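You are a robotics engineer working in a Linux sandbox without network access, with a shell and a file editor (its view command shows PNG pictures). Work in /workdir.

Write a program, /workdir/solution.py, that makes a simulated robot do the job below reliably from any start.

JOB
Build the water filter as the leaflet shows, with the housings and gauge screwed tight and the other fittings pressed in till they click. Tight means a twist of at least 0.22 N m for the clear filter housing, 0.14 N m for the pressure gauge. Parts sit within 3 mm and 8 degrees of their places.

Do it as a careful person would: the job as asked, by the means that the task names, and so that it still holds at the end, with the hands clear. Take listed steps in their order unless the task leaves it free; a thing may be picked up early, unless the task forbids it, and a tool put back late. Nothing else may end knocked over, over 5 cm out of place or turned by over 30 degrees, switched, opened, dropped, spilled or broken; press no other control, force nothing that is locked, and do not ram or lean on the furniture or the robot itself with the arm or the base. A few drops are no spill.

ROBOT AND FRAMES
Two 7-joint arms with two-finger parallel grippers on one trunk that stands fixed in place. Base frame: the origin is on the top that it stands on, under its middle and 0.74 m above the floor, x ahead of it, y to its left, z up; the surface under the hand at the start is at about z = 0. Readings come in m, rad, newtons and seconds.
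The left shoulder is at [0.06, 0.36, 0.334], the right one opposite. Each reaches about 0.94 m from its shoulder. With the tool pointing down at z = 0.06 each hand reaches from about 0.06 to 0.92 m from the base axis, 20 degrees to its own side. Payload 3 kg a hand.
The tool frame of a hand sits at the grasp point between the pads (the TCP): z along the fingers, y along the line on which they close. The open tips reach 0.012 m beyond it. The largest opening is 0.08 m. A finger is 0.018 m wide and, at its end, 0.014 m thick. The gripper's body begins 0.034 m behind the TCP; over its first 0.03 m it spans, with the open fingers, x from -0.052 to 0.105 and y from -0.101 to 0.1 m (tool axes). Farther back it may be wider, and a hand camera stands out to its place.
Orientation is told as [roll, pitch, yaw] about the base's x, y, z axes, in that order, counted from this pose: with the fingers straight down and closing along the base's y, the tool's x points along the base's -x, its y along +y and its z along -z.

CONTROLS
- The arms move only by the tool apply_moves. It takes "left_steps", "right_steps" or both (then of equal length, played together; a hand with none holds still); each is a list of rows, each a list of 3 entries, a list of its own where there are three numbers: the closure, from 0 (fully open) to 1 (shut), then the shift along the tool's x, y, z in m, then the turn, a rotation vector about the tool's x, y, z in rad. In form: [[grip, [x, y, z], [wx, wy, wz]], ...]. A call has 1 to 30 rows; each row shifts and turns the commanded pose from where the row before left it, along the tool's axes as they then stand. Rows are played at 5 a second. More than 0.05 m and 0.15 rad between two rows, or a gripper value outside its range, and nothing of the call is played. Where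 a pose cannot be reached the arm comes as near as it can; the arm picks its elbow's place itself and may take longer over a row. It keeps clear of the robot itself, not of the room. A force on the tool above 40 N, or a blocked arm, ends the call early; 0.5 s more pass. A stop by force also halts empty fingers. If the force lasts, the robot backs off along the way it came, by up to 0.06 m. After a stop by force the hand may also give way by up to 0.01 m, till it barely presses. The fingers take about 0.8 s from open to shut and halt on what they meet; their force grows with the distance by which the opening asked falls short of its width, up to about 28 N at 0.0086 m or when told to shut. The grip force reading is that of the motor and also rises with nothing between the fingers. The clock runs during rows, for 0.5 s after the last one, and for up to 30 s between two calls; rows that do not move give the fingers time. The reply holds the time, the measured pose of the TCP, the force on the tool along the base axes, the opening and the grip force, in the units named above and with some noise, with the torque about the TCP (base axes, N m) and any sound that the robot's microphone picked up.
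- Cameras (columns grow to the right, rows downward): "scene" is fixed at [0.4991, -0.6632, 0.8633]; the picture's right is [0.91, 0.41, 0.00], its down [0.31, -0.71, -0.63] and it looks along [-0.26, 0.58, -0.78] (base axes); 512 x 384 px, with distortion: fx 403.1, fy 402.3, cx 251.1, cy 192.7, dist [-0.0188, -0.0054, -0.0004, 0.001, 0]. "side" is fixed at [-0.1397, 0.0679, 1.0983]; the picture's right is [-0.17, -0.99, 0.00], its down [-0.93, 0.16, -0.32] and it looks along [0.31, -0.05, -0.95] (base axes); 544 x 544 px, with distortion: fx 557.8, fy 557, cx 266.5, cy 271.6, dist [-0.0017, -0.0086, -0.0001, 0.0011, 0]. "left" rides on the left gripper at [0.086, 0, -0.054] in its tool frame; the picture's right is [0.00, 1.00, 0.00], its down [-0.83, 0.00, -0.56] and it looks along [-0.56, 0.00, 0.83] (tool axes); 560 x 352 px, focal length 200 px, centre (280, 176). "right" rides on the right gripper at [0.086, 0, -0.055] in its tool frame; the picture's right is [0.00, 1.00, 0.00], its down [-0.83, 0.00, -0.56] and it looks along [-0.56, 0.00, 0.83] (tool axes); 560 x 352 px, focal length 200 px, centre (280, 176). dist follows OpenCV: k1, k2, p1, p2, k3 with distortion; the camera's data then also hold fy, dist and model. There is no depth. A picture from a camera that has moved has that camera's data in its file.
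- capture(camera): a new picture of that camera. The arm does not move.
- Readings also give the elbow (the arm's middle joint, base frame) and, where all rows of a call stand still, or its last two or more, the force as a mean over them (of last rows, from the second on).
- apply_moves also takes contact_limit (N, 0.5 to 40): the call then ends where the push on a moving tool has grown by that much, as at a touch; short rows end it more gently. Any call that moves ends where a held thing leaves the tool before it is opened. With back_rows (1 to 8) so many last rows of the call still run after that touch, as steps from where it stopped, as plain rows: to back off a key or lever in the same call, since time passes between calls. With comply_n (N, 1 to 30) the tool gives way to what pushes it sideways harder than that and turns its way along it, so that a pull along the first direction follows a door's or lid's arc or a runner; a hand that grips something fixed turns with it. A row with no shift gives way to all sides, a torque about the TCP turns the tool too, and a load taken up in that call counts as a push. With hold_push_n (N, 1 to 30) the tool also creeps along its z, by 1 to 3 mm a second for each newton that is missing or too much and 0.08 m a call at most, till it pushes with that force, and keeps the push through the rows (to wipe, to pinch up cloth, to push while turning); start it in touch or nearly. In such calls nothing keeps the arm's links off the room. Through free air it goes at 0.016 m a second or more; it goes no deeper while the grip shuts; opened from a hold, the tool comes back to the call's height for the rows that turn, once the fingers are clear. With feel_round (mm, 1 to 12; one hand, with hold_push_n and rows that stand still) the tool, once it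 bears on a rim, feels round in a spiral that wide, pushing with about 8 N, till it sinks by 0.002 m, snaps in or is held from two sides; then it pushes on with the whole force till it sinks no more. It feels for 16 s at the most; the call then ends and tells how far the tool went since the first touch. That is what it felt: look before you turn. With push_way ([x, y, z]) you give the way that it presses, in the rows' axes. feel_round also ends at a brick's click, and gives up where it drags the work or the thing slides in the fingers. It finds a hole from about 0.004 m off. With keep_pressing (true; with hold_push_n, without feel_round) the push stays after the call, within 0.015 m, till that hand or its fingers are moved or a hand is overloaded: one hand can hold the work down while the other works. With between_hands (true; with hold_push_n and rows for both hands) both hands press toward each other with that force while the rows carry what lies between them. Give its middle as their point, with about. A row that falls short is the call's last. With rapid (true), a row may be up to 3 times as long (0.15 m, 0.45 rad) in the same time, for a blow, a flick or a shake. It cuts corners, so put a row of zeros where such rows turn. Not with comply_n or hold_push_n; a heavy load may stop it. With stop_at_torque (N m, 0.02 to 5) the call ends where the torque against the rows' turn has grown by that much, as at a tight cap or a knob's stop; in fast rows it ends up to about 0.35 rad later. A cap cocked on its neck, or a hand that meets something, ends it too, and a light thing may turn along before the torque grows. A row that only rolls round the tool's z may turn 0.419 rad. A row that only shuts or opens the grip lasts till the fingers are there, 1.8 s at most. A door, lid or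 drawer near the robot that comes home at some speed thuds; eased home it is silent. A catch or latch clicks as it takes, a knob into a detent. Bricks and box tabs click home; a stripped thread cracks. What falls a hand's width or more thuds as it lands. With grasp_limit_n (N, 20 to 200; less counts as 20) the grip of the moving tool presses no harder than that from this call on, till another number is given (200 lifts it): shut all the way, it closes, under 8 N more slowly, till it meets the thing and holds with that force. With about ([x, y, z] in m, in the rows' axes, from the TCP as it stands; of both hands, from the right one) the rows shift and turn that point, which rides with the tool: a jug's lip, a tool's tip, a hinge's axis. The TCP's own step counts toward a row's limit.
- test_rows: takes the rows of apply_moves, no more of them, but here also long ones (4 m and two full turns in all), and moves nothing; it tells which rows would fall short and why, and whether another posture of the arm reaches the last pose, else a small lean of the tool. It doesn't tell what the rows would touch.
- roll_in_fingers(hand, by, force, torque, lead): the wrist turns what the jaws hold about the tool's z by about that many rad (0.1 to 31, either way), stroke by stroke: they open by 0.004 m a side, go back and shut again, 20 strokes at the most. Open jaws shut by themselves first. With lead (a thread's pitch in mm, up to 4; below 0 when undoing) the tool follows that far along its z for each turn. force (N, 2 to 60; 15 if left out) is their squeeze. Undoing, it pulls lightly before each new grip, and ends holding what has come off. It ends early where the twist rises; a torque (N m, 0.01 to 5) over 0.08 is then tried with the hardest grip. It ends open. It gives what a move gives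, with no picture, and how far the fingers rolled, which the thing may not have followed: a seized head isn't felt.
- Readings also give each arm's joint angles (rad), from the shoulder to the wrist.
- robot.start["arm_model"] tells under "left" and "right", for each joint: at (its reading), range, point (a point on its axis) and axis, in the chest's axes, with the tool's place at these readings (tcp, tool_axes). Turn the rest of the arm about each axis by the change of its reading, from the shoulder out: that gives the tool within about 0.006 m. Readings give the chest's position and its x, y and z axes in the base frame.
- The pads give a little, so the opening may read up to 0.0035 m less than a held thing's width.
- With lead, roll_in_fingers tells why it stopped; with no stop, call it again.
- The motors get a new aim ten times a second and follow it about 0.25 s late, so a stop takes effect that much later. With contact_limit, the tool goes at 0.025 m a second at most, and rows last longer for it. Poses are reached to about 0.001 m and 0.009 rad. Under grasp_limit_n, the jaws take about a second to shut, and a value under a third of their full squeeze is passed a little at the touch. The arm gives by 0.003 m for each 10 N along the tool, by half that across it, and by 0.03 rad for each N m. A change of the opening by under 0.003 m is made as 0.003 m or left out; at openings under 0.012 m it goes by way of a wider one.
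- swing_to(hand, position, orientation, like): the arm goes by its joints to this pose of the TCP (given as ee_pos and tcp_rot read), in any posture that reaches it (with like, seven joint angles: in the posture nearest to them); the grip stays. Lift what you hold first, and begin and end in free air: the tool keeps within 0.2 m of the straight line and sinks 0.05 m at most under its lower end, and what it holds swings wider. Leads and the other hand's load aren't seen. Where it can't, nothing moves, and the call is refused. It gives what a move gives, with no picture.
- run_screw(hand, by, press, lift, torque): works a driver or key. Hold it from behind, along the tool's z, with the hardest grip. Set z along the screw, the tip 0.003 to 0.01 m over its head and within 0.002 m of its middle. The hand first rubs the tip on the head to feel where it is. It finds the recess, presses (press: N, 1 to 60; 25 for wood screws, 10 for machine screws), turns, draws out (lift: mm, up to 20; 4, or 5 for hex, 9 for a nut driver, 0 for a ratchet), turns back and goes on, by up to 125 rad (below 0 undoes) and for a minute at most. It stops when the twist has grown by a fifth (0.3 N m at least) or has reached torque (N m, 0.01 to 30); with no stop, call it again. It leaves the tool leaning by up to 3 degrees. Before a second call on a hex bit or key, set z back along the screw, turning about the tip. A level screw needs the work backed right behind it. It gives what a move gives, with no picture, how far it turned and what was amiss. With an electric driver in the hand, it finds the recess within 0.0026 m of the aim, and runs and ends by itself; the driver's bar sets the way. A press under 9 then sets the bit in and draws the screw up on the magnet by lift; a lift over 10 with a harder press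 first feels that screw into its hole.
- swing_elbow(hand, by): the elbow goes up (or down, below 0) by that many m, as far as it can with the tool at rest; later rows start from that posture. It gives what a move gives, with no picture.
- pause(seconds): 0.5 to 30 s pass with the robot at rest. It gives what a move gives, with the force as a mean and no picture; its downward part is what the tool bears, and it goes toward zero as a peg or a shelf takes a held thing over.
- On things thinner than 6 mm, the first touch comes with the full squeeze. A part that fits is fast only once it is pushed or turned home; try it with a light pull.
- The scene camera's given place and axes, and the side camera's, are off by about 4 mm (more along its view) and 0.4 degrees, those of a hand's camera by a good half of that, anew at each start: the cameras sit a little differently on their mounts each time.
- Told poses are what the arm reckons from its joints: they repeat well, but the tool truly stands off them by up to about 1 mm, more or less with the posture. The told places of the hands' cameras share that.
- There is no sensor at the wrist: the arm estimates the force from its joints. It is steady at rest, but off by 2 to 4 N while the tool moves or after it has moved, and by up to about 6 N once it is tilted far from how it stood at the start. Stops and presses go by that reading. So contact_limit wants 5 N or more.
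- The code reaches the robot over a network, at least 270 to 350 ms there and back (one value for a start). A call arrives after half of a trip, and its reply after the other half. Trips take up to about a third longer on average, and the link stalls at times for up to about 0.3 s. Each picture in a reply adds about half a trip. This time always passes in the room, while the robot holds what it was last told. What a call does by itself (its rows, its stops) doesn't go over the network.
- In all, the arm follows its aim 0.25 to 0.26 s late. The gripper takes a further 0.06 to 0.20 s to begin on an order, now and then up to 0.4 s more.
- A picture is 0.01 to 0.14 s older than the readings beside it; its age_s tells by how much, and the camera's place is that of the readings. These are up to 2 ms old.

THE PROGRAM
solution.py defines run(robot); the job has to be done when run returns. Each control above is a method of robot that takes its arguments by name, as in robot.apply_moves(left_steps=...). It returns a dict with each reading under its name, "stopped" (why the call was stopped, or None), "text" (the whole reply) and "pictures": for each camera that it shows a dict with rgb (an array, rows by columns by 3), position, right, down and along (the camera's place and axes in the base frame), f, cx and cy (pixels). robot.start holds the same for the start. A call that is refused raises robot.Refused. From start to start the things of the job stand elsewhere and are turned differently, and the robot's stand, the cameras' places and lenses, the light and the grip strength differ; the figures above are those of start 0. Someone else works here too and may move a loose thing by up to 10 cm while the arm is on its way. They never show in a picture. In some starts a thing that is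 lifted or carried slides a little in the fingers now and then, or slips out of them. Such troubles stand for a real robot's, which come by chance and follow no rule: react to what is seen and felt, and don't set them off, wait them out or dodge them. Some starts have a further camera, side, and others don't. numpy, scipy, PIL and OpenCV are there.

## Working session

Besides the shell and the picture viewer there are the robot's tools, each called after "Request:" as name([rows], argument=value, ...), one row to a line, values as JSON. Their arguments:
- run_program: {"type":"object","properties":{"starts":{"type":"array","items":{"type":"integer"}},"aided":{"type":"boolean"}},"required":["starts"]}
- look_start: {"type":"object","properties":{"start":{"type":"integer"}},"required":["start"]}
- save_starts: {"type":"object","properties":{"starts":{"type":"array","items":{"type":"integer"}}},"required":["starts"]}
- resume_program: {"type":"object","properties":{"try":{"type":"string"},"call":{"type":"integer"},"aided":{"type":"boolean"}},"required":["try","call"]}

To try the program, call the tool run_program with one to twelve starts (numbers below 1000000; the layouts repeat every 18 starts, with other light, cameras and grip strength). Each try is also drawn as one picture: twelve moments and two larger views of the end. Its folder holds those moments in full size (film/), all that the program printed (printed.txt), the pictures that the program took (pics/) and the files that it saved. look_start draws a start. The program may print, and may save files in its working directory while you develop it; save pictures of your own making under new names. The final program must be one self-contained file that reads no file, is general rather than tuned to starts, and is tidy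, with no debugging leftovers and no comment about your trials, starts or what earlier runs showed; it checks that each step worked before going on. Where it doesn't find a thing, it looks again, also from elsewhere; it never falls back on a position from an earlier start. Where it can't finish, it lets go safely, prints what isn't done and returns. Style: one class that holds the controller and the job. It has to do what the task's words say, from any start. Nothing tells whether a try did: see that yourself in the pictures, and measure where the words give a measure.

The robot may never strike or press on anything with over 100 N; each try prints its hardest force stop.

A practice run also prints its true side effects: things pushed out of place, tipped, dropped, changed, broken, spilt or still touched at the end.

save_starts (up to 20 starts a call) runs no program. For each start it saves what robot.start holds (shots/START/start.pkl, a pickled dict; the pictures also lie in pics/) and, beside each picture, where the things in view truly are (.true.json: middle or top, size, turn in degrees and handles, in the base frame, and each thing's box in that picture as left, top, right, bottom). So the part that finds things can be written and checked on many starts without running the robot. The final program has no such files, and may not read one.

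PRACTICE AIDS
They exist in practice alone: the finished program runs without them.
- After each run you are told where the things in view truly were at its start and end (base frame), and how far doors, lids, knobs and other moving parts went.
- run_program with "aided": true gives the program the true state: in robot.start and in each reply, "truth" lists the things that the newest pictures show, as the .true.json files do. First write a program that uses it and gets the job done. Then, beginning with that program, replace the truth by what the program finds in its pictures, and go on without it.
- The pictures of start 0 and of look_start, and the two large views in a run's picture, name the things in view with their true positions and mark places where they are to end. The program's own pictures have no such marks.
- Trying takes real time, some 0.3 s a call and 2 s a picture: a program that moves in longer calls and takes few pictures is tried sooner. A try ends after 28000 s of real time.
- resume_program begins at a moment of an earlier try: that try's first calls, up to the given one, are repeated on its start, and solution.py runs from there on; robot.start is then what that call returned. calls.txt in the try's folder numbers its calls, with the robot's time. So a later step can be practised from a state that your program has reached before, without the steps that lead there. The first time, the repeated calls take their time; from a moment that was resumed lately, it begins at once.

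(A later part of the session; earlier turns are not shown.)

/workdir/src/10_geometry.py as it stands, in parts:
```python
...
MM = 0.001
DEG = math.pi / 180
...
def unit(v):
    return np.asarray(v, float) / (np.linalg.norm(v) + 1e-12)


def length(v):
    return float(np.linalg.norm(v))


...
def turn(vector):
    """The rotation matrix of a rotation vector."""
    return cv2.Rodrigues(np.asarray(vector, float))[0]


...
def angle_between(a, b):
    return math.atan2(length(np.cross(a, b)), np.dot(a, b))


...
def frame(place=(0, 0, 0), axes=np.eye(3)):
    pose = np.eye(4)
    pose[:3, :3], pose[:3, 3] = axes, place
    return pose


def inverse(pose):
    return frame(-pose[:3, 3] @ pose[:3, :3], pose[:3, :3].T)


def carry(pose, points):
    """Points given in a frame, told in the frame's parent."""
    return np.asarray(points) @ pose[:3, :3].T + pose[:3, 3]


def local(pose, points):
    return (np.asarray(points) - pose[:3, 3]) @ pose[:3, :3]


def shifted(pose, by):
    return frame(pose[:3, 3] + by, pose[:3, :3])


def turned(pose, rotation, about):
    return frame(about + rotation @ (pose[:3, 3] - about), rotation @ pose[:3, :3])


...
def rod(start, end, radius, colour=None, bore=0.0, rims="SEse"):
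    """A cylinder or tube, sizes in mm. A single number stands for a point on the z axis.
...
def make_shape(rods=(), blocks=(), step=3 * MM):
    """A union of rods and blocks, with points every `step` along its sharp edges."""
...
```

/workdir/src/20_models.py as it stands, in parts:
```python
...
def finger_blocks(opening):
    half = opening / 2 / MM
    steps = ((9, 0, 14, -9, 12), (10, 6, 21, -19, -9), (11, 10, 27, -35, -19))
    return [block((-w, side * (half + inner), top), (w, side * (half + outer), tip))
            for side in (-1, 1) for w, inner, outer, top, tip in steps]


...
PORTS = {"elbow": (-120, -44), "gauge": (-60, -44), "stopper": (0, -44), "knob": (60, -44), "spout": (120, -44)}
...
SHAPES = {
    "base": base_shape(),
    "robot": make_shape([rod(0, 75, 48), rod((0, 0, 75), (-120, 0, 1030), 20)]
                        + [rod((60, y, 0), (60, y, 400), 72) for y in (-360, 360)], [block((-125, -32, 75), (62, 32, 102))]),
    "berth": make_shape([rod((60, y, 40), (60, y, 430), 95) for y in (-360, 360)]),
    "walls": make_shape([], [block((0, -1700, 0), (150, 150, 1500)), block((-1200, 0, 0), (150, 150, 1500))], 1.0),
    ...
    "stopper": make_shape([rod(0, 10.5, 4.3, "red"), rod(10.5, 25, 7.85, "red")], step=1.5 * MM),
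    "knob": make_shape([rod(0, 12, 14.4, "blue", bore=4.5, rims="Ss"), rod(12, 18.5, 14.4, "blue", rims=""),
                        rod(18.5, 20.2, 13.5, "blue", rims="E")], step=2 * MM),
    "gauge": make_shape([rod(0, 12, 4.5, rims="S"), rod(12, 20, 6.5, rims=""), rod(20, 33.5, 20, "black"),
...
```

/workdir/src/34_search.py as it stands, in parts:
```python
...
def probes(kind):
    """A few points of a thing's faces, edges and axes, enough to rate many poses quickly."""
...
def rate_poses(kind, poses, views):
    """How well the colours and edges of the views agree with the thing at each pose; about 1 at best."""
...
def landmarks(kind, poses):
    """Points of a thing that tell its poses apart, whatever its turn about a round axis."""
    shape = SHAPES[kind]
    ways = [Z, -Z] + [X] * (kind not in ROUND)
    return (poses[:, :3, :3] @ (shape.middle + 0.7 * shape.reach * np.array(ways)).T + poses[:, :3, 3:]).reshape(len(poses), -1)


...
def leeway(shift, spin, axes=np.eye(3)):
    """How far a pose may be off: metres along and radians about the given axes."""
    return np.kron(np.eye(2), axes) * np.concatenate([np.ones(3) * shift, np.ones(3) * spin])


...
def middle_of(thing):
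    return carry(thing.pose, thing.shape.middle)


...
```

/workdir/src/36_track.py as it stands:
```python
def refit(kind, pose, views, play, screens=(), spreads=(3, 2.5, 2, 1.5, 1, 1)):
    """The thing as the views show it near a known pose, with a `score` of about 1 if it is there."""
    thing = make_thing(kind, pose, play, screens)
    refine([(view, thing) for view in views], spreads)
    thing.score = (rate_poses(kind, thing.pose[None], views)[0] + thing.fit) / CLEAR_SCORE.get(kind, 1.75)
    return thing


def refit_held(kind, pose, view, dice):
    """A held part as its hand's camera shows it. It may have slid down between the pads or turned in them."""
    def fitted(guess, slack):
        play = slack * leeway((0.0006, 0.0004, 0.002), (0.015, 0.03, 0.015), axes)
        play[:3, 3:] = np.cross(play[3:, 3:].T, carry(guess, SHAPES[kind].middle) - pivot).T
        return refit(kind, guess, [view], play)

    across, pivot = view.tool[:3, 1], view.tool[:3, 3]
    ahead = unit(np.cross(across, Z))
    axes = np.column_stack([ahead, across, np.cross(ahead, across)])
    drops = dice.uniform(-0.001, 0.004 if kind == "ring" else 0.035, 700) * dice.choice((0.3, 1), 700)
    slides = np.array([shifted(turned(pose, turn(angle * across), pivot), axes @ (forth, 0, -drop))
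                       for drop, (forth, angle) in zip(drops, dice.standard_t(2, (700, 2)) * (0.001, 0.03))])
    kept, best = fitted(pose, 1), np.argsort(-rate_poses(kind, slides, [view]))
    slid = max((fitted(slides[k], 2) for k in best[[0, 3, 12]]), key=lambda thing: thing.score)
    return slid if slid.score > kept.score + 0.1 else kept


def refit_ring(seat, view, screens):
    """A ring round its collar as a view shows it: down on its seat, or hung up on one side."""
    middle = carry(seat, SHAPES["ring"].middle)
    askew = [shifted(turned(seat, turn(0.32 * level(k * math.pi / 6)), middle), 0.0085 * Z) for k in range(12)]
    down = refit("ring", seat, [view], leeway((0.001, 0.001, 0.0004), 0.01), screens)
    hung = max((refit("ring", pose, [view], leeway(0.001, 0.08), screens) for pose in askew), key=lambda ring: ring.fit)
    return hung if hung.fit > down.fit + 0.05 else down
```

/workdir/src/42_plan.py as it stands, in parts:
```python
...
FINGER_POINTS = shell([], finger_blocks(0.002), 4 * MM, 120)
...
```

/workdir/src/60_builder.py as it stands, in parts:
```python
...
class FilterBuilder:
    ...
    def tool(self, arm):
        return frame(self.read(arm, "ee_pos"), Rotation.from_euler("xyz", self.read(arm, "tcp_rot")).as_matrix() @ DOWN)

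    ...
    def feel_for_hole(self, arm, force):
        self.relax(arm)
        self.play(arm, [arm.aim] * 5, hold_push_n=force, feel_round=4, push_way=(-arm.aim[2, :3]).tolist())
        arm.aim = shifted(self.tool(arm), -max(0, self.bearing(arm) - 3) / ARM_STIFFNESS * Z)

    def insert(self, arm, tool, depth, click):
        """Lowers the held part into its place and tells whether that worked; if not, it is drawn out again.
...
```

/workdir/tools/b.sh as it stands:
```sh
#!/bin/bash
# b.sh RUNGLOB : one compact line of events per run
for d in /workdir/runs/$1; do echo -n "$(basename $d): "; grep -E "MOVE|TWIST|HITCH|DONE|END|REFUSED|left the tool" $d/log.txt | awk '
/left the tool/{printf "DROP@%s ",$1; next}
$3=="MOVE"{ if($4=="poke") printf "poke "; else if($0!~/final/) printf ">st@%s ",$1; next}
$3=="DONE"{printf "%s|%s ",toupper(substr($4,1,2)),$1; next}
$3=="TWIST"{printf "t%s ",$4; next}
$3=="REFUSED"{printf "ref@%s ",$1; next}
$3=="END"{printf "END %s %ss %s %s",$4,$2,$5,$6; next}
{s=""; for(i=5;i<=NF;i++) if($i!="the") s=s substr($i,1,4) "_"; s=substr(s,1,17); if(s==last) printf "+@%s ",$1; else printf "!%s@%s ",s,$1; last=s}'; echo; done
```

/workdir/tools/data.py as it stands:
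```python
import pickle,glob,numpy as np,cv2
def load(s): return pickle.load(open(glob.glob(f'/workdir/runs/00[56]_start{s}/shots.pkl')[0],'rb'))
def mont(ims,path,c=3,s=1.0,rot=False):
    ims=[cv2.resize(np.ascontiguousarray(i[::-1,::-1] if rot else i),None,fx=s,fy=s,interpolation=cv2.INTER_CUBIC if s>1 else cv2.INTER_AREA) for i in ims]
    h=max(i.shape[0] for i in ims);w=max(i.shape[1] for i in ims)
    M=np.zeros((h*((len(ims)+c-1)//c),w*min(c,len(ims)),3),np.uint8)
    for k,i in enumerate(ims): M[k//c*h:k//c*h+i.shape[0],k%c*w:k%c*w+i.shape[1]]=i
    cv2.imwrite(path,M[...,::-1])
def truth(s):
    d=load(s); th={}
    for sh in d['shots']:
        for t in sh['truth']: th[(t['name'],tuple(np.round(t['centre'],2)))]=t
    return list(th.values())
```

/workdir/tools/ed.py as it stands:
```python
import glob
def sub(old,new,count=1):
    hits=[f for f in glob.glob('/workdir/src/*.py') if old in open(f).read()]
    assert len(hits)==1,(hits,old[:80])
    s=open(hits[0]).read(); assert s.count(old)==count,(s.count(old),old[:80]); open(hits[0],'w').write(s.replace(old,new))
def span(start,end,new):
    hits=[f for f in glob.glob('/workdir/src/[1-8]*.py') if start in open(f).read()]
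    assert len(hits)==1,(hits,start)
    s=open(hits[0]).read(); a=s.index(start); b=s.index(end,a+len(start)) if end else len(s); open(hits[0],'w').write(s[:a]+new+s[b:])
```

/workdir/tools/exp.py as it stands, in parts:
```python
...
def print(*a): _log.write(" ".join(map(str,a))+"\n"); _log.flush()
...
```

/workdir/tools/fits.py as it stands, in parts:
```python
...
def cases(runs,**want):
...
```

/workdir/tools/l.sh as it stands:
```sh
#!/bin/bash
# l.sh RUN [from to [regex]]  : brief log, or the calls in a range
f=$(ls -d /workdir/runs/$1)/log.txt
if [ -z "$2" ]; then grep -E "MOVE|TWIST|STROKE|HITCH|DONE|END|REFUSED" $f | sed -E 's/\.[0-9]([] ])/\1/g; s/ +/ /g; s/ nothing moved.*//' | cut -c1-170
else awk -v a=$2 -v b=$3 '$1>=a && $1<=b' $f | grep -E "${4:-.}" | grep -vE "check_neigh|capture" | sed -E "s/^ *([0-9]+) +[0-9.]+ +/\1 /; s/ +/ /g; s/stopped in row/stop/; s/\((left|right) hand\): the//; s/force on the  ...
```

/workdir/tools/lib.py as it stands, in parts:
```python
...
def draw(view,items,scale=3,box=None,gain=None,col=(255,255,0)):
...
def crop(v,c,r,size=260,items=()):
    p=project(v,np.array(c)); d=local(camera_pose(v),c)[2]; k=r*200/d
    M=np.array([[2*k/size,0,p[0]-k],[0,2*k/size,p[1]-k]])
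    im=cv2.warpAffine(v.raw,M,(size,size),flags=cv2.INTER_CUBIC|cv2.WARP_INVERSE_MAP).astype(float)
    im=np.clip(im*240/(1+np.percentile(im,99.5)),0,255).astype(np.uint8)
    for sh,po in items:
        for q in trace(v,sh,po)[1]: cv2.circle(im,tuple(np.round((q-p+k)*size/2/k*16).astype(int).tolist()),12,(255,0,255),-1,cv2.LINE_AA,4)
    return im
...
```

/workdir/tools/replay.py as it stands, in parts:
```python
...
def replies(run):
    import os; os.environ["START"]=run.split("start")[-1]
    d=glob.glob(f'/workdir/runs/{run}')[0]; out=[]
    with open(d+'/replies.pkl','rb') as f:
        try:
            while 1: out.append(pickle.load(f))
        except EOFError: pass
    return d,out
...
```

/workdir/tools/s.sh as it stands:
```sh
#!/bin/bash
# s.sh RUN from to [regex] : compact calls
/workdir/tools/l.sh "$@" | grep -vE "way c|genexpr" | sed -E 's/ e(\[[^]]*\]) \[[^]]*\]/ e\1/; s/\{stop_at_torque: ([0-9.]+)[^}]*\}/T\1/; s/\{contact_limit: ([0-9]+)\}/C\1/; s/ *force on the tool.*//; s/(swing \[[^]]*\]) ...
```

View /tmp/p.png

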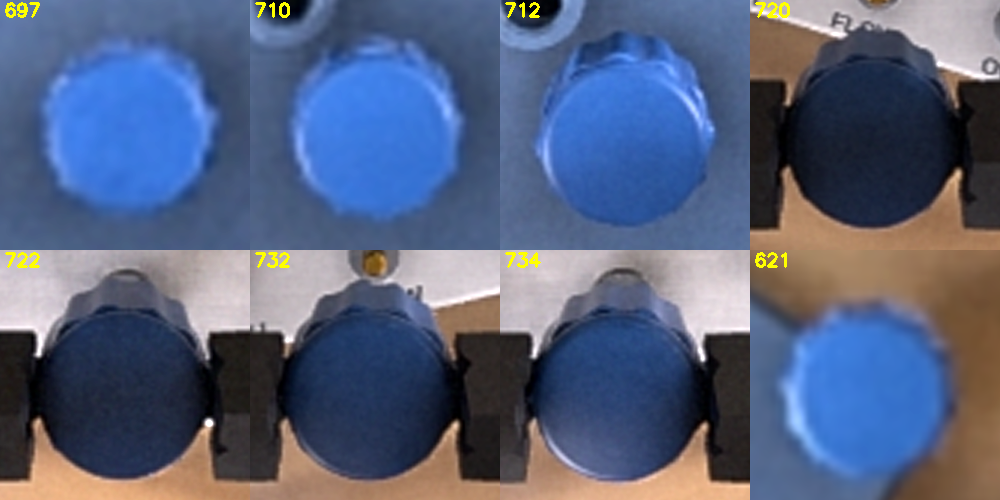

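```bash
cd /workdir/tools && export OMP_NUM_THREADS=1 && python - <<'E'
from ed import *
sub('''rod(12, 18.5, 14.4, "blue", rims=""),
                        rod(18.5, 20.2, 13.5, "blue", rims="E")]''','''rod(12, 17.5, 14.4, "blue", rims=""),
                        rod(17.5, 19, 14, "blue", rims="E")]''')
E
cat > /workdir/tools/t_held.py <<'E'
"""offline test of refit_held: real cases (first prior of each carry) and made-up slides"""
import sys
from lib import *
import fits, lib
np.set_printoptions(suppress=True,precision=1,linewidth=200)
rec=[]; f0=lib.refit
def spy(*a,**k): t=f0(*a,**k); rec.append(t); return t
lib.refit=spy
dice=np.random.default_rng(0); out=[]
for run in sys.argv[2:]:
    grip=None; last=None
    for c in fits.cases([run],who='line_up'):
        v=c.views[0]; sh=SHAPES[c.kind]
        if not c.true: continue
        if last is None or last.kind!=c.kind or c.call-last.call>14 or abs(last.views[0].opening-v.opening)>0.002: grip=inverse(c.pose)@v.tool; n=0
        last=c; n+=1
        if n>(4 if c.kind in PORTS else 2): continue
        pose=v.tool@inverse(grip)
        true=np.array(c.true['centre'])-(pose[:3,:3]@np.array([1.7,0,3.3])*MM if c.kind=='spout' else 0)
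        for fake in (0,1):
            if fake and (c.kind=='ring' or length(carry(pose,sh.middle)-true)>0.005): continue
            d=dice.uniform(0.004,0.01 if sh.reach<0.04 else 0.025)*fake
            P=shifted(pose,d*Z); rec.clear(); t=refit_held(c.kind,P,v,dice)
            out.append(dict(run=run,call=c.call,kind=c.kind,fake=d,prior=(carry(P,sh.middle)-true)*1e3,err=(middle_of(t)-true)*1e3,kept=rec[0].score,slid=max([r.score for r in rec[1:]]+[0]),took=t is not rec[0],
                 ekept=(middle_of(rec[0])-true)*1e3,eslid=(middle_of(max(rec,key=lambda r:r.score-9*(r is rec[0])))-true)*1e3,tilt=(angle_between(t.pose[:3,2],Z)/DEG,c.true['tilt'])))
pickle.dump(out,open(sys.argv[1],'wb'))
E
cat > /workdir/tools/t_held.sh <<'E'
cd /workdir/tools; export OMP_NUM_THREADS=1
python t_held.py /tmp/h1.pkl ${1:-018_start1 018_start7 018_start2 018_start16} & python t_held.py /tmp/h2.pkl ${2:-018_start12 018_start13 018_start8 018_start15}; wait
python - <<'F'
import pickle,numpy as np
np.set_printoptions(suppress=True,precision=1,linewidth=200)
O=pickle.load(open('/tmp/h1.pkl','rb'))+pickle.load(open('/tmp/h2.pkl','rb')); n=np.linalg.norm
for o in O: o['k']='cart' if o['kind'] in('cream','black','green') else o['kind']
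for k in sorted({o['k'] for o in O}):
    A=[o for o in O if o['k']==k and n(o['prior'])<4.5 and not o['fake']]; B=[o for o in O if o['k']==k and (o['fake'] or n(o['prior'])>=4.5)]
    p=lambda L,f,q:np.percentile([f(o) for o in L],q) if L else ''
    print(k,len(A),'xy prior',p(A,lambda o:n(o['prior'][:2]),[50,90,100]),'fit',p(A,lambda o:n(o['err'][:2]),[50,90,100]),'z',p(A,lambda o:o['err'][2],[0,50,100]),'kept',p(A,lambda o:100*o['kept'],[0,50]),'gain',p(A,lambda o:100*(o['slid']-o['kept']),[50,90,100]))
    print('     slid',len(B),'xy',p(B,lambda o:n(o['err'][:2]),[50,90,100]),'z',p(B,lambda o:abs(o['err'][2]),[50,90,100]),'kept',p(B,lambda o:100*o['kept'],[50,100]),'gain',p([o for o in B if n(o['ekept'])>3],lambda o:100*(o['slid']-o['kept']),[0,10,50]))
F
E
time bash /workdir/tools/t_held.sh
```

```text
cart 44 xy prior [0.9 1.7 2.4] fit [0.8 1.8 2.3] z [-3.4 -0.2  1.1] kept [68.6 89.8] gain [ 2.1 16.8 33.8]
     slid 48 xy [0.9 1.7 2.1] z [0.6 4.  8.6] kept [63.3 91.9] gain [-1.1 12.8 30.6]
elbow 31 xy prior [0.9 1.5 1.7] fit [0.8 1.8 2.1] z [-2.6 -0.5  2.4] kept [60.1 87.5] gain [17.1 34.9 66.2]
     slid 31 xy [0.8 2.8 3.2] z [1.  2.5 4. ] kept [ 43.8 102.8] gain [15.  21.4 54.4]
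gauge 4 xy prior [1.7 2.7 2.8] fit [1.7 2.1 2.1] z [-1.9 -1.6 -1.5] kept [76.8 98.4] gain [ 4.3 17.7 22.8]
     slid 4 xy [1.5 2.4 2.7] z [1.5 2.1 2.3] kept [44.9 53. ] gain [54.5 55.2 56.7]
housing 42 xy prior [1.  1.7 2.1] fit [1.1 2.  8. ] z [-2.6 -0.3  1.4] kept [32.7 69.9] gain [ 2.1 15.7 28.9]
     slid 44 xy [ 1.2  5.2 12.4] z [ 1.1  4.1 23.3] kept [51.3 67.5] gain [ 3.6 13.4 24.3]
knob 8 xy prior [1.9 3.1 3.6] fit [1.5 4.  4.8] z [-8.1 -4.2 -3.3] kept [31.1 48.6] gain [33.8 59.8 64.9]
     slid 8 xy [1.5 2.9 3.5] z [ 4.5  7.5 11.2] kept [31.1 35.1] gain [48.9 49.5 52.5]
ring 45 xy prior [1.1 2.6 4. ] fit [0.8 1.6 2.9] z [-1.6  0.8  2.6] kept [37.9 80.6] gain [21.1 71.7 81.8]
     slid 3 xy [0.4 1.  1.1] z [1.4 1.6 1.6] kept [58. 59.] gain [52.1 52.1 52.4]
spout 2 xy prior [2.8 2.9 2.9] fit [10.9 12.1 12.4] z [-6.4 -4.2 -1.9] kept [49.6 50.1] gain [20.9 21.3 21.4]
     slid 7 xy [13.  30.1 38.6] z [13.2 32.9 37.6] kept [48.9 53.6] gain [ 9.3 13.3 19.7]
stopper 6 xy prior [0.6 0.7 0.8] fit [1.3 2.7 2.9] z [-3.4 -1.4  6.2] kept [63.2 76.7] gain [16.1 24.6 27.7]
     slid 6 xy [0.6 2.1 2.2] z [2.8 7.6 9.8] kept [61.1 74.9] gain [ 9.7 17.  25.8]
real	0m20.420s
user	0m26.208s
sys	0m0.485s
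```

```bash
cd /workdir/tools && export OMP_NUM_THREADS=1 && cat > /tmp/c2.py <<'E'
import sys; sys.path.insert(0,'/workdir/tools')
from lib import *
import fits
np.set_printoptions(suppress=True,precision=1,linewidth=200)
ims=[]; dice=np.random.default_rng(0)
for run,calls in (('018_start7',(720,679)),('018_start12',(630,608))):
    for c in fits.cases([run],who='line_up',kind=('knob','stopper')):
        if c.call in calls:
            v=c.views[0]; sh=SHAPES[c.kind]; t=refit_held(c.kind,c.pose,v,dice)
            T=frame(np.array(c.true['centre'])-c.true['size'][2]/2*Z)
            print(c.call,c.true,'true in tool',local(v.tool,T[:3,3])*1e3,'prior',local(v.tool,c.pose[:3,3])*1e3,'fit',local(v.tool,t.pose[:3,3])*1e3, 'axis',v.tool[2,:3]*100)
            v.free[:]=1; fb=make_shape([],finger_blocks(v.opening))
            for P in (T,t.pose): ims.append(cv2.putText(crop(v,carry(c.pose,sh.middle),0.028,330,[(sh,P)]+[(fb,v.tool)]*(P is T)),str(c.call),(4,16),0,.6,(255,255,0),2))
mont(ims,'/tmp/p.png',4)
E
python /tmp/c2.py
```

```text
679 {'name': 'red flush stopper', 'centre': [0.318, -0.081, 0.198], 'size': [0.016, 0.016, 0.026], 'yaw': -63.0, 'tilt': 0, 'foot_top_z': [0.185, 0.211]} true in tool [-19.   -0.6  19.8] prior [-19.    0.   19.6] fit [-21.6  -0.8  18. ] axis [ 71.    0.2 -70.5]
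720 {'name': 'blue flow knob', 'centre': [0.316, -0.14, 0.171], 'size': [0.03, 0.03, 0.021], 'yaw': 71.0, 'tilt': 0, 'foot_top_z': [0.16, 0.182]} true in tool [-10.6  -0.3  20.1] prior [-11.4   0.   19.4] fit [-14.5  -0.7  21.1] axis [ 50.   -0.4 -86.6]
608 {'name': 'red flush stopper', 'centre': [0.319, 0.042, 0.138], 'size': [0.016, 0.016, 0.026], 'yaw': -123.0, 'tilt': 5, 'foot_top_z': [0.124, 0.151]} true in tool [-20.9  -0.5  14.8] prior [-21.3   0.   14.5] fit [-23.3   0.1  14.9] axis [ 96.6   0.1 -26. ]
630 {'name': 'blue flow knob', 'centre': [0.259, 0.034, 0.2], 'size': [0.03, 0.03, 0.021], 'yaw': 36.0, 'tilt': 0, 'foot_top_z': [0.19, 0.211]} true in tool [-7.3  0.4 16. ] prior [-9.3 -0.  14.7] fit [-8.5  0.  17.4] axis [ 50.   -0.2 -86.6]
```

View /tmp/p.png

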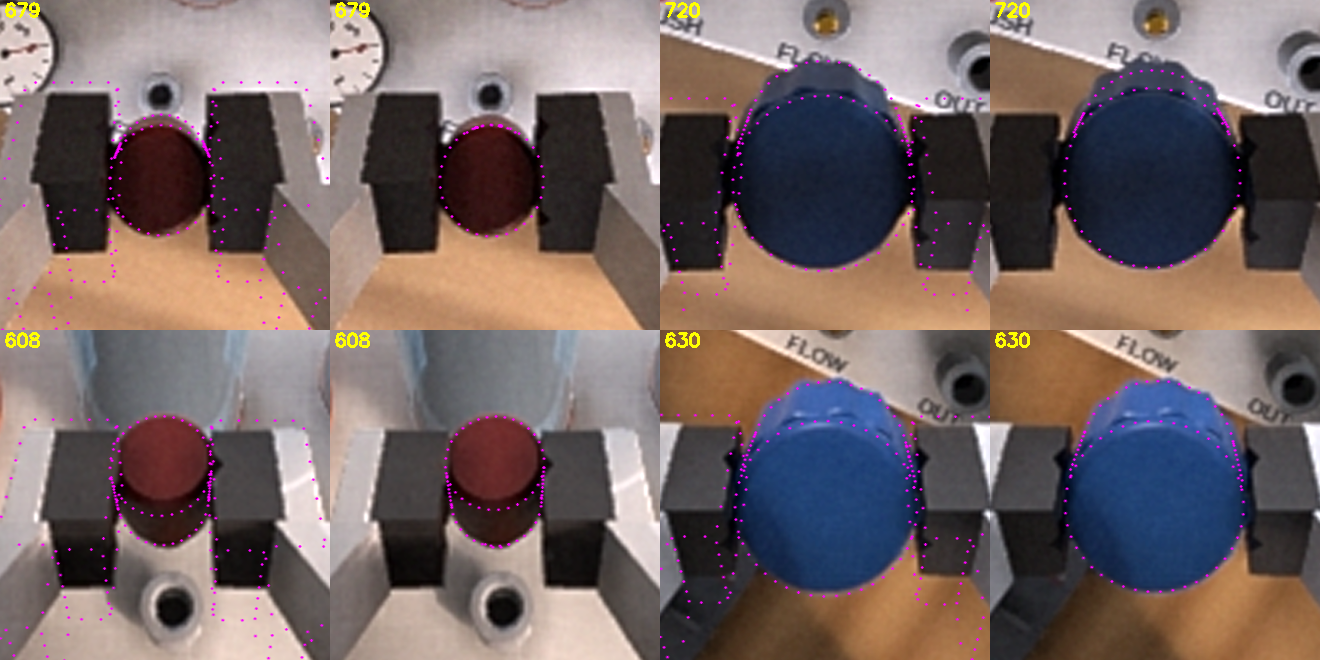

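```bash
cd /workdir/tools && export OMP_NUM_THREADS=1 && python - <<'E'
from ed import *
span('def refit_held(','def refit_ring','''def refit_held(kind, pose, view, dice):
    """A held part as its hand's camera shows it. It may have slid down between the pads or turned in them."""
    def fitted(guess, slack):
        play = slack * leeway((0.0005, 0.0004, 0.0007), (0.01, 0.02, 0.015), axes)
        play[:3, 3:] = np.cross(play[3:, 3:].T, carry(guess, SHAPES[kind].middle) - pivot).T
        return refit(kind, guess, [view], play, (), (4, 3, 2.5, 2, 1.5, 1))

    def best_of(guesses):
        ranks = np.argsort(-rate_poses(kind, guesses, [view]))[[0, 3, 10]]
        return max((fitted(guess, 2) for guess in guesses[ranks]), key=lambda thing: thing.score)

    across, pivot = view.tool[:3, 1], view.tool[:3, 3]
    ahead = unit(np.cross(across, Z))
    axes = np.column_stack([ahead, across, np.cross(ahead, across)])
    hold_left = carry(pose, probes(kind).hull)[:, 2].max() - carry(view.tool, FINGER_POINTS)[:, 2].min()
    drops = dice.uniform(-0.001, np.clip(hold_left, 0.004, 0.035), 700) * dice.choice((0.3, 1), 700)
    slides = np.array([shifted(turned(pose, turn(angle * across), pivot), axes @ (forth, 0, -drop))
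                       for drop, (forth, angle) in zip(drops, dice.standard_t(2, (700, 2)) * (0.001, 0.03))])
    far = np.linalg.norm(landmarks(kind, slides) - landmarks(kind, pose[None]), axis=1) > 0.007
    kept = fitted(pose, 1)
    if kind == "ring":
        return max(kept, best_of(slides), key=lambda ring: ring.score + 0.1 * (ring is kept))
    stayed, slid = best_of(slides[~far]), best_of(slides[far])
    return slid if slid.score > max(kept.score, stayed.score) + 0.12 else kept


''')
E
sed -i "s/kept=rec\[0\].score,slid=max(\[r.score for r in rec\[1:\]\]+\[0\])/kept=max(r.score for r in rec[:-3]),slid=max(r.score for r in rec[-3:])/" t_held.py; bash t_held.sh; grep -c "left the tool" /workdir/runs/018*/log.txt | tr '\n' ' '; grep -h "DONE.*run" /workdir/runs/018*/log.txt | awk '{printf "%s:%s ",substr($4,1,1),$5}'
```

```text
cart 44 xy prior [0.9 1.7 2.4] fit [0.7 1.6 2.4] z [-1.9 -0.3  1.2] kept [79.  94.6] gain [-17.   -4.6   4.8]
     slid 48 xy [0.9 1.7 2.4] z [ 1.   8.1 13.4] kept [ 76.9 110.3] gain [-23.1  -0.3  17.7]
elbow 31 xy prior [0.9 1.5 1.7] fit [0.7 1.3 1.5] z [-1.3  0.   2.9] kept [ 80.  105.8] gain [-4.3  3.6  5.4]
     slid 31 xy [0.9 1.5 3.5] z [4.2 8.3 9.7] kept [ 92.9 128.5] gain [-0.1  3.2  9.1]
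gauge 4 xy prior [1.7 2.7 2.8] fit [1.4 1.9 1.9] z [-2.1 -1.6 -1.1] kept [100.7 102.6] gain [-15.   -7.6  -6.3]
     slid 4 xy [1.9 2.8 3. ] z [3.8 5.2 5.8] kept [101.  105.5] gain [-1.4 -0.9  3.4]
housing 42 xy prior [1.  1.7 2.1] fit [1.1 1.8 2.2] z [-0.9 -0.3  2.5] kept [45.1 76.3] gain [-8.7 -1.3  9. ]
     slid 44 xy [ 1.   2.1 11. ] z [ 5.6 17.6 23.7] kept [59.7 82.8] gain [-5.8  1.1  9.4]
knob 8 xy prior [1.9 3.1 3.6] fit [1.8 3.1 3.6] z [-2.4 -1.2 -0.8] kept [76.  84.6] gain [-9.1 -3.3 -0.3]
     slid 8 xy [1.4 3.4 3.5] z [ 4.5  8.6 12.7] kept [65.8 85. ] gain [-2.9  2.6 17.7]
ring 45 xy prior [1.1 2.6 4. ] fit [0.7 1.5 3. ] z [-2.6  0.6  2.3] kept [39.5 73.7] gain [22.  69.4 80.2]
     slid 3 xy [0.3 0.8 1. ] z [1.  1.4 1.6] kept [58.9 59. ] gain [50.7 51.5 54.3]
spout 2 xy prior [2.8 2.9 2.9] fit [2.8 3.  3.1] z [-1.9 -1.5 -1.1] kept [66.5 67.4] gain [4.6 5.5 5.7]
     slid 7 xy [ 6.3 29.5 39.1] z [ 1.3 30.1 30.2] kept [54.6 64.4] gain [ 3.9  5.4 13.2]
stopper 6 xy prior [0.6 0.7 0.8] fit [0.5 0.7 0.8] z [-0.6 -0.5  1.6] kept [83.4 90.7] gain [-9.7 -3.1  2.1]
     slid 6 xy [0.6 0.8 0.9] z [5.7 7.8 9.5] kept [81.6 94.8] gain [-9.3 -7.6 -3.7]
/workdir/runs/018_start1/log.txt:1 /workdir/runs/018_start12/log.txt:1 /workdir/runs/018_start13/log.txt:0 /workdir/runs/018_start15/log.txt:2 /workdir/runs/018_start16/log.txt:0 /workdir/runs/018_start2/log.txt:0 /workdir/runs/018_start7/log.txt:3 /workdir/runs/018_start8/log.txt:0 h:run13.48 h:run3.45 h:run3.15 h:run3.24 g:run3.05 h:run3.09 h:run3.15 h:run3.07 h:run3.04 h:run3.12 h:run3.11 h:run3.14 h:run9.83 g:run3.04 h:run10.82 h:run3.16 
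```

```bash
cd /workdir/tools && export OMP_NUM_THREADS=1 && python - <<'E'
from ed import *
sub('''    kept = fitted(pose, 1)
    if kind == "ring":
        return max(kept, best_of(slides), key=lambda ring: ring.score + 0.1 * (ring is kept))
    stayed, slid = best_of(slides[~far]), best_of(slides[far])
    return slid if slid.score > max(kept.score, stayed.score) + 0.12 else kept
''','''    found = [fitted(pose, 1), best_of(slides[~far]), best_of(slides[far])]
    doubts = np.array([0, 0.22, 0.28]) * (0.4 if kind == "ring" else 1)
    return found[np.argmax([thing.score for thing in found] - doubts)]
''')
E
bash t_held.sh | sed -E 's/ kept.*//'
```

```text
cart 44 xy prior [0.9 1.7 2.4] fit [0.8 1.6 2.4] z [-1.9 -0.3  1.2]
     slid 48 xy [0.9 1.6 2.4] z [ 0.7 13.  22.9]
elbow 31 xy prior [0.9 1.5 1.7] fit [0.7 1.6 2.8] z [-1.5 -0.   2.4]
     slid 31 xy [1.  2.3 3.5] z [1.7 7.7 9.7]
gauge 4 xy prior [1.7 2.7 2.8] fit [1.7 1.9 1.9] z [-2.1 -1.5 -1.1]
     slid 4 xy [1.2 1.4 1.4] z [0.7 1.2 1.3]
housing 42 xy prior [1.  1.7 2.1] fit [1.  1.7 2.2] z [-2.5 -0.3  2.5]
     slid 44 xy [ 1.   2.3 11. ] z [ 6.9 18.3 23.7]
knob 8 xy prior [1.9 3.1 3.6] fit [0.8 1.3 1.3] z [-4.3 -3.5 -1.6]
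     slid 8 xy [1.5 3.4 3.5] z [ 3.9  8.6 12.7]
ring 45 xy prior [1.1 2.6 4. ] fit [0.7 1.5 3. ] z [-2.6  0.6  2.3]
     slid 3 xy [0.3 0.9 1.1] z [1.  1.4 1.6]
spout 2 xy prior [2.8 2.9 2.9] fit [2.8 3.  3.1] z [-1.9 -1.5 -1.1]
     slid 7 xy [ 6.3 10.6 12.9] z [ 1.3  9.5 18. ]
stopper 6 xy prior [0.6 0.7 0.8] fit [0.5 0.7 0.8] z [-0.6 -0.5  1.6]
     slid 6 xy [0.6 1.3 1.7] z [3.8 5.3 5.5]
```

```bash
cd /workdir && tools/b.sh 018_start2; tools/s.sh 018_start2 164 243 | grep -vE "prior|approach|l [0-9]" | cut -c1-135 | head -90; cd tools; python - <<'E'
from replay import *
import re
for r in ('018_start2','018_start7','018_start12','018_start13','018_start15'):
    for i,(n,k,x) in enumerate(replies(r)[1]):
        if 'feel_round' in k: print(r,i,[l[:260] for l in x['text'].split('\n') if 'touch' in l or 'heard' in l])
E
```

```text
018_start2: RI|48 poke RI|77 RI|98 CR|119 !ther_is_no_free_w@121 BL|139 GR|160 !hous_did_not_go_i@183 +@195 !arm_did_not_get_t@241 !fing_met_some_bes@253 +@270 +@286 +@302 +@318 +@333 +@349 END 6 653.6s cpu37 real1322
164 . r 1 [464.1 224.3 176.2] e[0.1 -0.2 -0.1] F [0.7, 1.5, 1.5] op 49.2 
166 . r 1 [464.3 226.0 144.6] e[0.2 0.3 1.3] F [1.1, 1.0, 0.9] op 49.2 
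168 . r 1 [464.0 225.6 139.8] e[-0.2 -0.5 -1.1] F [0.1, 1.5, 0.1] op 49.2 
169 . r 7 C8 [464.1 226.1 116.3] e[-0.1 0.0 -0.2] F [0.4, 1.8, 1.1] op 49.2 
170 . r 1 [464.1 226.1 116.2] e[-0.0 0.0 -0.2] F [0.4, 2.0, 1.2] op 31.0 
171 . r 3 [463.8 225.5 139.9] e[-0.3 -0.6 -0.5] F [0.2, 2.4, -0.9] op 31.0 
172 . r 3 [463.2 226.0 259.6] e[-0.8 0.2 -0.6] F [1.2, 0.1, -1.6] op 31.0 
173 . r swing [248.4 53.1 273.7] F [1.2, 2.6, -0.8] op 31.0 dq0.04
174 fitted housing s0.79 f0.61 d[-0.0 -0.2 0.6] [248.3 52.8 221.7] err[0.3 0.8 -0.3] tilt 0.3/0
174 track base s0.99 f0.74 d[-0.4 1.2 0.1] [337.4 47.4 28.1] err[-0.6 1.4 -0.9] tilt 0.0/0 yaw 11.3/11.0
175 . r 1 [248.8 54.1 251.1] e[0.5 0.0 0.3] F [2.2, 1.5, -0.5] op 31.0 
176 fitted housing s0.76 f0.63 d[-0.1 -0.2 -0.0] [248.6 53.6 199.1] err[-0.4 0.6 0.1] tilt 0.5/0
176 track base s0.95 f0.74 d[-0.1 0.2 0.1] [337.3 47.6 28.1] err[-0.7 1.6 -0.9] tilt 0.0/0 yaw 11.3/11.0
177 . r 1 [247.7 53.6 242.3] e[-0.5 -0.6 -0.4] F [1.2, 2.2, 0.3] op 31.0 
178 . r 23 C8 [248.7 54.9 162.9] e[0.5 0.7 9.8] F [2.6, 0.8, 1.4] op 31.0 ! stop 23
179 . r 3 C8 [248.3 54.9 162.7] e[0.1 0.7 9.5] F [2.7, 2.1, 1.6] op 31.0 ! stop 3
180 . r 5 {hold_push_n: 9, feel_round: 4} [244.1 52.4 160.3] e[-4.2 -2.5 -2.4] F [0.4, 2.6, 7.7] op 31.0 ! the right tool went since th
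181 . r 2 C8 [244.5 51.7 160.1] e[0.4 -0.7 7.0] F [1.4, 1.0, 0.6] op 31.0 ! stop 2
182 . r 3 C8 [244.4 51.9 160.4] e[0.3 -0.5 7.3] F [1.8, 3.3, 1.0] op 31.0 ! stop 3
183 . r 15 [244.8 51.4 246.2] e[0.7 -1.0 -0.5] F [0.8, 1.0, -1.3] op 31.0 
183 HITCH housing did not go in 
183 MOVE housing held -> right [248.2 54.2 153.1] tilt0 op49 c0.1 final w31 tips96 gc0.0 cpu22 real559
184 . r 1 [244.8 51.1 276.2] e[0.4 -0.8 -0.3] F [1.1, 1.7, 0.3] op 31.0 
185 . r swing [248.3 54.3 273.1] F [0.7, 2.1, -1.0] op 31.0 dq0.02
186 fitted housing s0.69 f0.53 d[0.5 0.7 0.2] [248.8 54.9 221.3] err[-0.2 0.9 0.3] tilt 0.6/1
186 track base s0.89 f0.66 d[-0.5 0.0 0.1] [336.8 47.6 28.1] err[-1.2 1.6 -0.9] tilt 0.0/0 yaw 11.5/11.0
187 . r 1 [247.8 53.2 250.5] e[0.2 -0.6 -0.0] F [0.9, 1.7, -0.1] op 31.0 
188 fitted housing s0.69 f0.56 d[0.3 0.7 0.1] [248.2 54.0 198.8] err[0.2 2.0 0.8] tilt 0.7/0
188 track base s0.87 f0.69 d[-0.2 -0.1 0.1] [336.6 47.5 28.1] err[-1.4 1.5 -0.9] tilt 0.0/0 yaw 11.4/11.0
189 . r 1 [247.3 53.7 242.6] e[-0.2 -0.0 0.1] F [0.6, 2.0, -1.0] op 31.0 
190 . r 23 C8 [247.5 53.8 161.1] e[-0.1 0.1 8.2] F [1.8, 1.7, -1.1] op 31.0 ! stop 23
191 . r 3 C8 [247.8 54.3 160.3] e[0.3 0.6 7.4] F [1.3, 1.8, 0.4] op 31.0 ! stop 3
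192 . r 5 {hold_push_n: 9, feel_round: 4} [246.6 50.9 159.2] e[-1.2 -3.4 -1.1] F [2.2, 1.1, 5.8] op 31.0 ! the right tool went since th
193 . r 2 C8 [246.3 50.8 159.6] e[-0.3 -0.1 6.7] F [1.1, 0.9, 0.0] op 31.0 ! stop 2
194 . r 3 C8 [245.8 50.6 159.5] e[-0.8 -0.3 6.6] F [0.8, 1.1, -1.4] op 31.0 ! stop 3
195 . r 15 [246.9 50.7 246.1] e[0.3 -0.2 -0.4] F [1.2, 1.7, -1.1] op 31.0 
195 HITCH housing did not go in 
195 MOVE housing held -> right [247.5 54.3 152.9] tilt2 op49 c0.1 final w31 tips96 gc0.0 cpu22 real664
196 . r 1 [246.8 50.8 276.1] e[0.0 -0.0 -0.2] F [0.5, 1.4, -3.0] op 31.0 
197 . r swing [247.3 54.2 272.7] F [1.1, 2.8, -0.8] op 31.0 dq0.05
198 fitted housing s0.60 f0.44 d[0.1 0.2 0.1] [247.5 54.1 221.1] err[1.5 0.1 1.1] tilt 0.2/1
198 fitted housing s0.79 f0.63 d[-1.1 0.7 -0.1] [245.8 54.4 220.0] err[-0.2 0.4 -0.0] tilt 1.4/1 SLID
198 track base s0.82 f0.65 d[1.0 -0.5 0.1] [337.6 46.9 28.1] err[-0.4 0.9 -0.9] tilt 0.0/0 yaw 11.3/11.0
199 . r 1 [248.5 53.4 251.4] e[-0.2 -0.2 0.0] F [0.7, 2.8, -2.2] op 31.0 
200 fitted housing s0.76 f0.61 d[-0.2 0.2 -0.1] [248.2 53.5 198.6] err[0.2 0.5 -0.4] tilt 0.1/1
200 track base s0.78 f0.67 d[-0.0 0.3 0.1] [337.6 47.2 28.1] err[-0.4 1.2 -0.9] tilt 0.0/0 yaw 11.2/11.0
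201 . r 1 [249.4 53.5 243.6] e[0.6 -0.3 0.1] F [0.1, 1.6, -0.7] op 31.0 
202 . r 23 C8 [248.7 54.0 153.8] e[-0.1 0.2 -0.1] F [2.3, 3.8, -1.3] op 31.0 
203 . r 1 [248.7 54.0 153.8] e[-0.0 0.1 -0.1] F [1.4, 2.3, 0.0] op 49.0 
204 . r 3 [249.3 54.2 194.4] e[0.5 0.3 0.5] F [0.4, 0.7, -0.3] op 49.0 
205 track base s0.76 f0.72 d[-0.5 -0.0 -0.0] [337.1 47.2 28.0] err[0.1 1.2 -1.0] tilt 0.0/0 yaw 11.3/11.0
205 check_seat housing s0.91 f0.64 d[-0.4 -0.3 -0.3] [247.6 53.5 100.7] err[-0.4 0.5 -1.3] tilt 0.5/0
205 STROKE housing right [248.1 53.8 148.4] tilt15 op41 c4.1 sweep285
206 . r swing [248.2 53.5 215.9] F [1.9, 1.1, -0.3] op 49.0 dq0.03
207 . r 1 [248.2 53.5 215.9] e[0.1 -0.1 0.0] F [2.1, 1.2, -0.4] op 40.8 
208 track base s0.97 f0.76 d[-0.7 0.3 0.3] [336.4 47.5 28.3] err[-0.6 1.5 -0.7] tilt 0.0/0 yaw 11.4/11.0
209 . r 1 [246.7 53.6 183.0] e[-0.6 -0.4 0.1] F [2.0, 0.7, 1.1] op 40.8 
210 track base s0.91 f0.74 d[-0.3 0.1 0.3] [336.1 47.5 28.3] err[-0.9 1.5 -0.7] tilt 0.0/0 yaw 11.3/11.0
211 . r 1 [247.8 54.1 179.5] e[0.8 -0.0 -0.4] F [0.8, 1.8, 1.7] op 40.8 
212 . r 6 C8 [247.3 54.5 156.5] e[0.2 0.3 0.4] F [2.5, 2.7, 0.1] op 40.8 
213 . r 1 [248.0 53.7 155.6] e[0.8 -0.6 -0.7] F [4.5, 0.7, -0.7] op 31.0 
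214 . r 1 [248.0 53.6 155.6] e[0.0 -0.1 1.0] F [3.2, 0.4, 1.2] op 30.7 
215 . r 30 T0.8 [248.5 53.8 154.2] e[1.7 -1.3 1.1] F [4.8, -4.0, 4.0] op 31.0 
216 . r 7 T0.8 [248.4 53.7 153.9] e[0.8 -1.2 1.2] F [2.5, -4.8, 3.7] op 31.0 
217 . r 1 [248.3 53.6 153.8] e[0.7 -1.3 1.1] F [0.8, 2.3, -0.8] op 41.0 
218 . r 30 [247.6 53.3 154.5] e[0.4 0.1 0.6] F [3.1, 1.3, 3.4] op 41.0 
219 . r 7 [247.6 53.0 154.9] e[-0.4 -0.7 0.8] F [-1.2, -1.8, 3.8] op 40.8 
220 . r 1 [248.0 53.5 155.1] e[0.0 -0.2 1.0] F [1.1, -2.4, 3.4] op 31.0 
221 . r 1 [248.0 53.5 155.1] e[0.0 0.0 1.0] F [2.2, -2.1, 3.2] op 31.0 
222 . r 30 T0.8 [248.9 53.8 153.5] e[2.0 -1.4 1.0] F [3.5, -1.9, 4.7] op 31.0 
223 . r 7 T0.8 [248.7 53.6 153.1] e[0.8 -1.3 1.0] F [2.0, -2.9, 5.4] op 31.0 
224 . r 1 [248.6 53.4 153.0] e[0.7 -1.5 0.9] F [0.8, 2.7, 0.8] op 40.8 
225 . r 30 [246.3 53.4 154.1] e[-0.7 0.4 1.9] F [0.6, 0.6, 6.1] op 40.8 
226 . r 7 [247.5 53.5 154.6] e[-0.5 0.1 2.3] F [-0.6, -1.5, 11.4] op 40.8 
227 . r 1 [248.1 53.6 154.8] e[0.1 0.2 2.5] F [3.3, -0.5, 9.7] op 31.0 
228 . r 1 [248.1 53.6 154.8] e[0.0 0.0 1.0] F [-0.1, -1.9, 8.2] op 31.0 
229 . r 30 T0.8 [248.4 53.6 153.3] e[1.6 -1.7 1.1] F [3.4, -2.9, 3.8] op 31.0 
230 . r 7 T0.8 [248.3 53.7 152.9] e[0.5 -1.3 1.1] F [2.0, -3.7, 5.2] op 31.0 
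231 . r 1 [248.3 53.6 152.9] e[0.5 -1.4 1.1] F [0.6, 2.9, 0.7] op 40.8 
232 . r 30 [246.5 53.0 153.9] e[-0.7 0.0 3.3] F [0.4, -0.1, 11.1] op 40.8 
233 . r 7 [247.8 53.0 154.2] e[-0.3 -0.6 3.9] F [-1.7, -2.9, 12.7] op 41.0 
234 . r 1 [248.2 53.4 154.4] e[0.1 -0.2 4.1] F [-2.1, -3.7, 14.3] op 31.0 
235 . r 1 [248.2 53.3 154.4] e[0.0 -0.1 1.0] F [1.5, 0.6, 3.6] op 31.0 
236 . r 24 T0.8 [248.7 53.8 152.9] e[2.8 -1.2 0.8] F [6.2, -2.4, 5.8] op 31.0 
237 . r 30 T0.5 [248.3 53.4 152.5] e[0.2 -1.6 1.0] F [-0.6, -5.1, 4.6] op 31.0 
238 . r 1 [248.3 53.3 152.5] e[0.2 -1.7 1.0] F [-1.4, 2.0, 0.1] op 40.8 
239 . r 30 [246.9 53.0 153.7] e[-0.2 0.2 4.5] F [0.9, -2.8, 15.6] op 41.3 
240 . r 7 [247.6 53.0 153.9] e[-0.5 -0.4 5.2] F [-3.1, -9.5, 23.5] op 40.8 
241 . r 1 [247.7 53.3 154.3] e[-0.4 -0.1 5.6] F [1.9, 1.3, -0.4] op 31.0 ! stop 1   at 40 N 
241 HITCH arm did not get through 
018_start2 180 ['the right tool went since the first touch: [-0.0042, -0.003, -0.0023]']
018_start2 192 ['the right tool went since the first touch: [-0.0014, -0.0031, -0.0012]']
018_start7 690 ['the left tool went since the first touch: [0.0001, 0.0004, -0.0096]', 'heard: snap']
018_start7 738 ['the left tool went since the first touch: [-0.0013, 0.0, -0.0119]', 'heard: snap']
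018_start12 346 ['the left tool went since the first touch: [-0.0041, 0.0072, 0.0001]']
018_start12 432 ['the right tool went since the first touch: [-0.0005, -0.0008, -0.011]', 'heard: snap']
018_start12 614 ['the right tool went since the first touch: [-0.0002, -0.0004, -0.0088]', 'heard: snap']
018_start12 641 ['the right tool went since the first touch: [-0.0025, 0.0018, -0.0147]']
018_start12 655 ['the right tool went since the first touch: [-0.0006, 0.0023, -0.0146]', 'heard: snap']
018_start12 678 ['the right tool went since the first touch: [-0.0002, 0.0007, -0.0012]']
```

```bash
cd /workdir && for d in runs/01[45678]*; do awk -v r=$(basename $d) '/MOVE/{h=($4=="housing"&&$0~/final/); on=0} /prior housing/{on=h} /check_seat|HITCH/{if(on)printf "| "; on=0} on&&/contact_limit|feel_round/{ s=$0; sub(/.* e\[/,"",s); sub(/\].*/,"",s); printf "%s%s(%s) ", $1, ($0~/feel/?"F":($0~/stopped/?"!":"")), s} END{print " <"r}' $d/log.txt 2>/dev/null; done | grep "(" ; tools/b.sh 018_start15; grep -B6 "40 N" runs/018_start15/log.txt | cut -c1-200 | head -20
```

```text
41!(0.1 0.5 0.1) 42(0.1 0.4 0.1) |  <014_start7
217!(0.2 0.9 -0.5) 218(0.3 0.8 -0.4) | 402!(0.4 1.3 0.2) 403(0.4 1.3 0.1) | | 575!(0.4 -0.7 70.0) 576!(-0.2 -0.5 147.8)  <018_start1
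228!(0.1 1.9 0.4) 229(-0.0 1.8 0.6) | 289(0.2 -0.2 0.3) | 344!(-0.3 0.0 7.7) 345!(0.6 -0.7 6.9) 346F(-4.9 6.9 -5.7) 347(0.2 -0.4 1.1) |  <018_start12
216!(0.1 -0.0 -0.3) 217(0.1 -0.0 -0.2) | 277!(-0.4 -0.1 -0.7) 278(-0.4 -0.1 -0.8) | 333(-0.2 0.0 -0.3) |  <018_start13
251!(-0.8 0.1 -0.0) 252(-0.8 -0.0 0.0) | | 358(0.4 0.7 1.5)  <018_start15
166(0.6 0.5 0.3) | 221!(0.4 0.3 0.3) 222(0.3 0.2 0.3) |  <018_start16
178!(0.5 0.7 9.8) 179!(0.1 0.7 9.5) 180F(-4.2 -2.5 -2.4) 181!(0.4 -0.7 7.0) 182!(0.3 -0.5 7.3) | 190!(-0.1 0.1 8.2) 191!(0.3 0.6 7.4) 192F(-1.2 -3.4 -1.1) 193!(-0.3 -0.1 6.7) 194!(-0.8 -0.3 6.6) | 202(-0.1 0.2 -0.1) |  <018_start2
232(0.3 -0.1 0.4) | 286(0.6 -0.1 0.3) | 341!(-0.0 -0.3 -0.3) 342(0.0 0.2 0.0) |  <018_start7
192!(0.3 -0.1 0.3) 193(0.3 -0.2 0.3) | 339!(-0.2 -0.0 6.9) 340!(-0.2 0.2 6.4) 341F(-0.3 -0.1 -6.2) 342(0.0 0.0 0.3) | | 459!(0.4 0.3 1.1) 460(-0.6 -0.0 1.2)  <018_start8
018_start15: !ring_need_anot_st@41 poke poke RI|69 poke RI|99 poke RI|129 ref@144 CR|154 BL|173 GR|194 DROP@207 !hous_slip_out_of_@207 DROP@227 +@227 t0.35 t0.48 HO|297 !base_is_not_wher_@311 !base_is_nowh_to_b@351 END 7 656.4s cpu62 real1134
  92  147.5   . r swing  [277.7 -29.1 161.2] e[-4.5 -16.9 -10.4] [519.6 -258.9 626.7] F [-0.1, 1.2, -0.8] Mz 0.02 op 10.0 dq0.02
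  93  148.8   . r 1  [277.8 -29.2 161.1] e[-0.0 0.3 0.0] [-0.6 2.6 -2.7] F [-0.2, 1.2, -0.7] Mz -0.01 op 0.0 
  94  150.1   . r 2  [278.5 -30.7 100.7] e[0.6 -0.9 -0.3] [-0.4 -2.5 -1.7] F [0.7, 0.7, 0.4] Mz 0.0 op 0.0 
  95  150.1   . capture right
  95  150.1     fit track base s0.96 f0.74 d[0.0 -0.3 0.0] [306.9 -53.1 28.0] err[0.9 0.9 -1.0] tilt 0.0/0 yaw 9.4/9.0
  96  151.7   . r 1  [277.5 -29.7 74.2] e[-0.5 0.4 0.2] [1.5 -3.5 -2.8] F [-0.3, 0.3, 0.7] Mz 0.14 op 0.0 
  97  154.1   . r 8 {'contact_limit': 12} [277.9 -29.9 63.4] e[-0.0 0.2 4.4] [-0.4 -2.6 -2.4] F [-1.3, 0.2, 0.1] Mz 0.04 op 0.0  ! stopped in row 8 (right hand): the force on the tool passed its limit
```

```bash
cd /workdir/tools && export OMP_NUM_THREADS=1 && python - <<'E'
from ed import *
sub('''    found = [fitted(pose, 1), best_of(slides[~far]), best_of(slides[far])]
    doubts = np.array([0, 0.22, 0.28]) * (0.4 if kind == "ring" else 1)
    return found[np.argmax([thing.score for thing in found] - doubts)]
''','''    kept, stayed, slid = fitted(pose, 1), best_of(slides[~far]), best_of(slides[far])
    if slid.score > max(kept.score, stayed.score) + 0.06:
        return slid
    return stayed if stayed.score > kept.score + (0.1 if kind == "ring" else 0.22) else kept
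''')
E
bash t_held.sh | sed -E 's/ kept.*//' | grep -A1 -E "cart|hous|elb"; cat > /tmp/c2.py <<'E'
import sys; sys.path.insert(0,'/workdir/tools')
from lib import *
import fits
ims=[]; dice=np.random.default_rng(0)
for run,calls in (('018_start2',(176,)),('018_start12',(224,342)),('018_start1',(539,)),('018_start8',(188,412))):
    for c in fits.cases([run],who='line_up',kind=('housing',)):
        if c.call in calls:
            v=c.views[0]; sh=SHAPES[c.kind]
            ims.append(cv2.putText(draw(v,[(sh,c.pose)],1.2,[110,20,450,352]),str(c.call),(4,16),0,.6,(255,0,255),2))
mont(ims,'/tmp/p.png',3)
E
python /tmp/c2.py
```

```text
cart 44 xy prior [0.9 1.7 2.4] fit [0.8 1.6 2.4] z [-1.9 -0.3  1.2]
     slid 48 xy [0.9 1.6 2.3] z [ 0.6  6.5 13.4]
elbow 31 xy prior [0.9 1.5 1.7] fit [0.7 1.6 2.8] z [-1.5 -0.   2.4]
     slid 31 xy [0.8 2.3 3.5] z [1.5 4.1 8.8]
--
housing 42 xy prior [1.  1.7 2.1] fit [1.1 1.8 4.4] z [-7.1 -0.3  2.5]
     slid 44 xy [ 1.   2.7 11. ] z [ 1.6 14.2 23.6]
```

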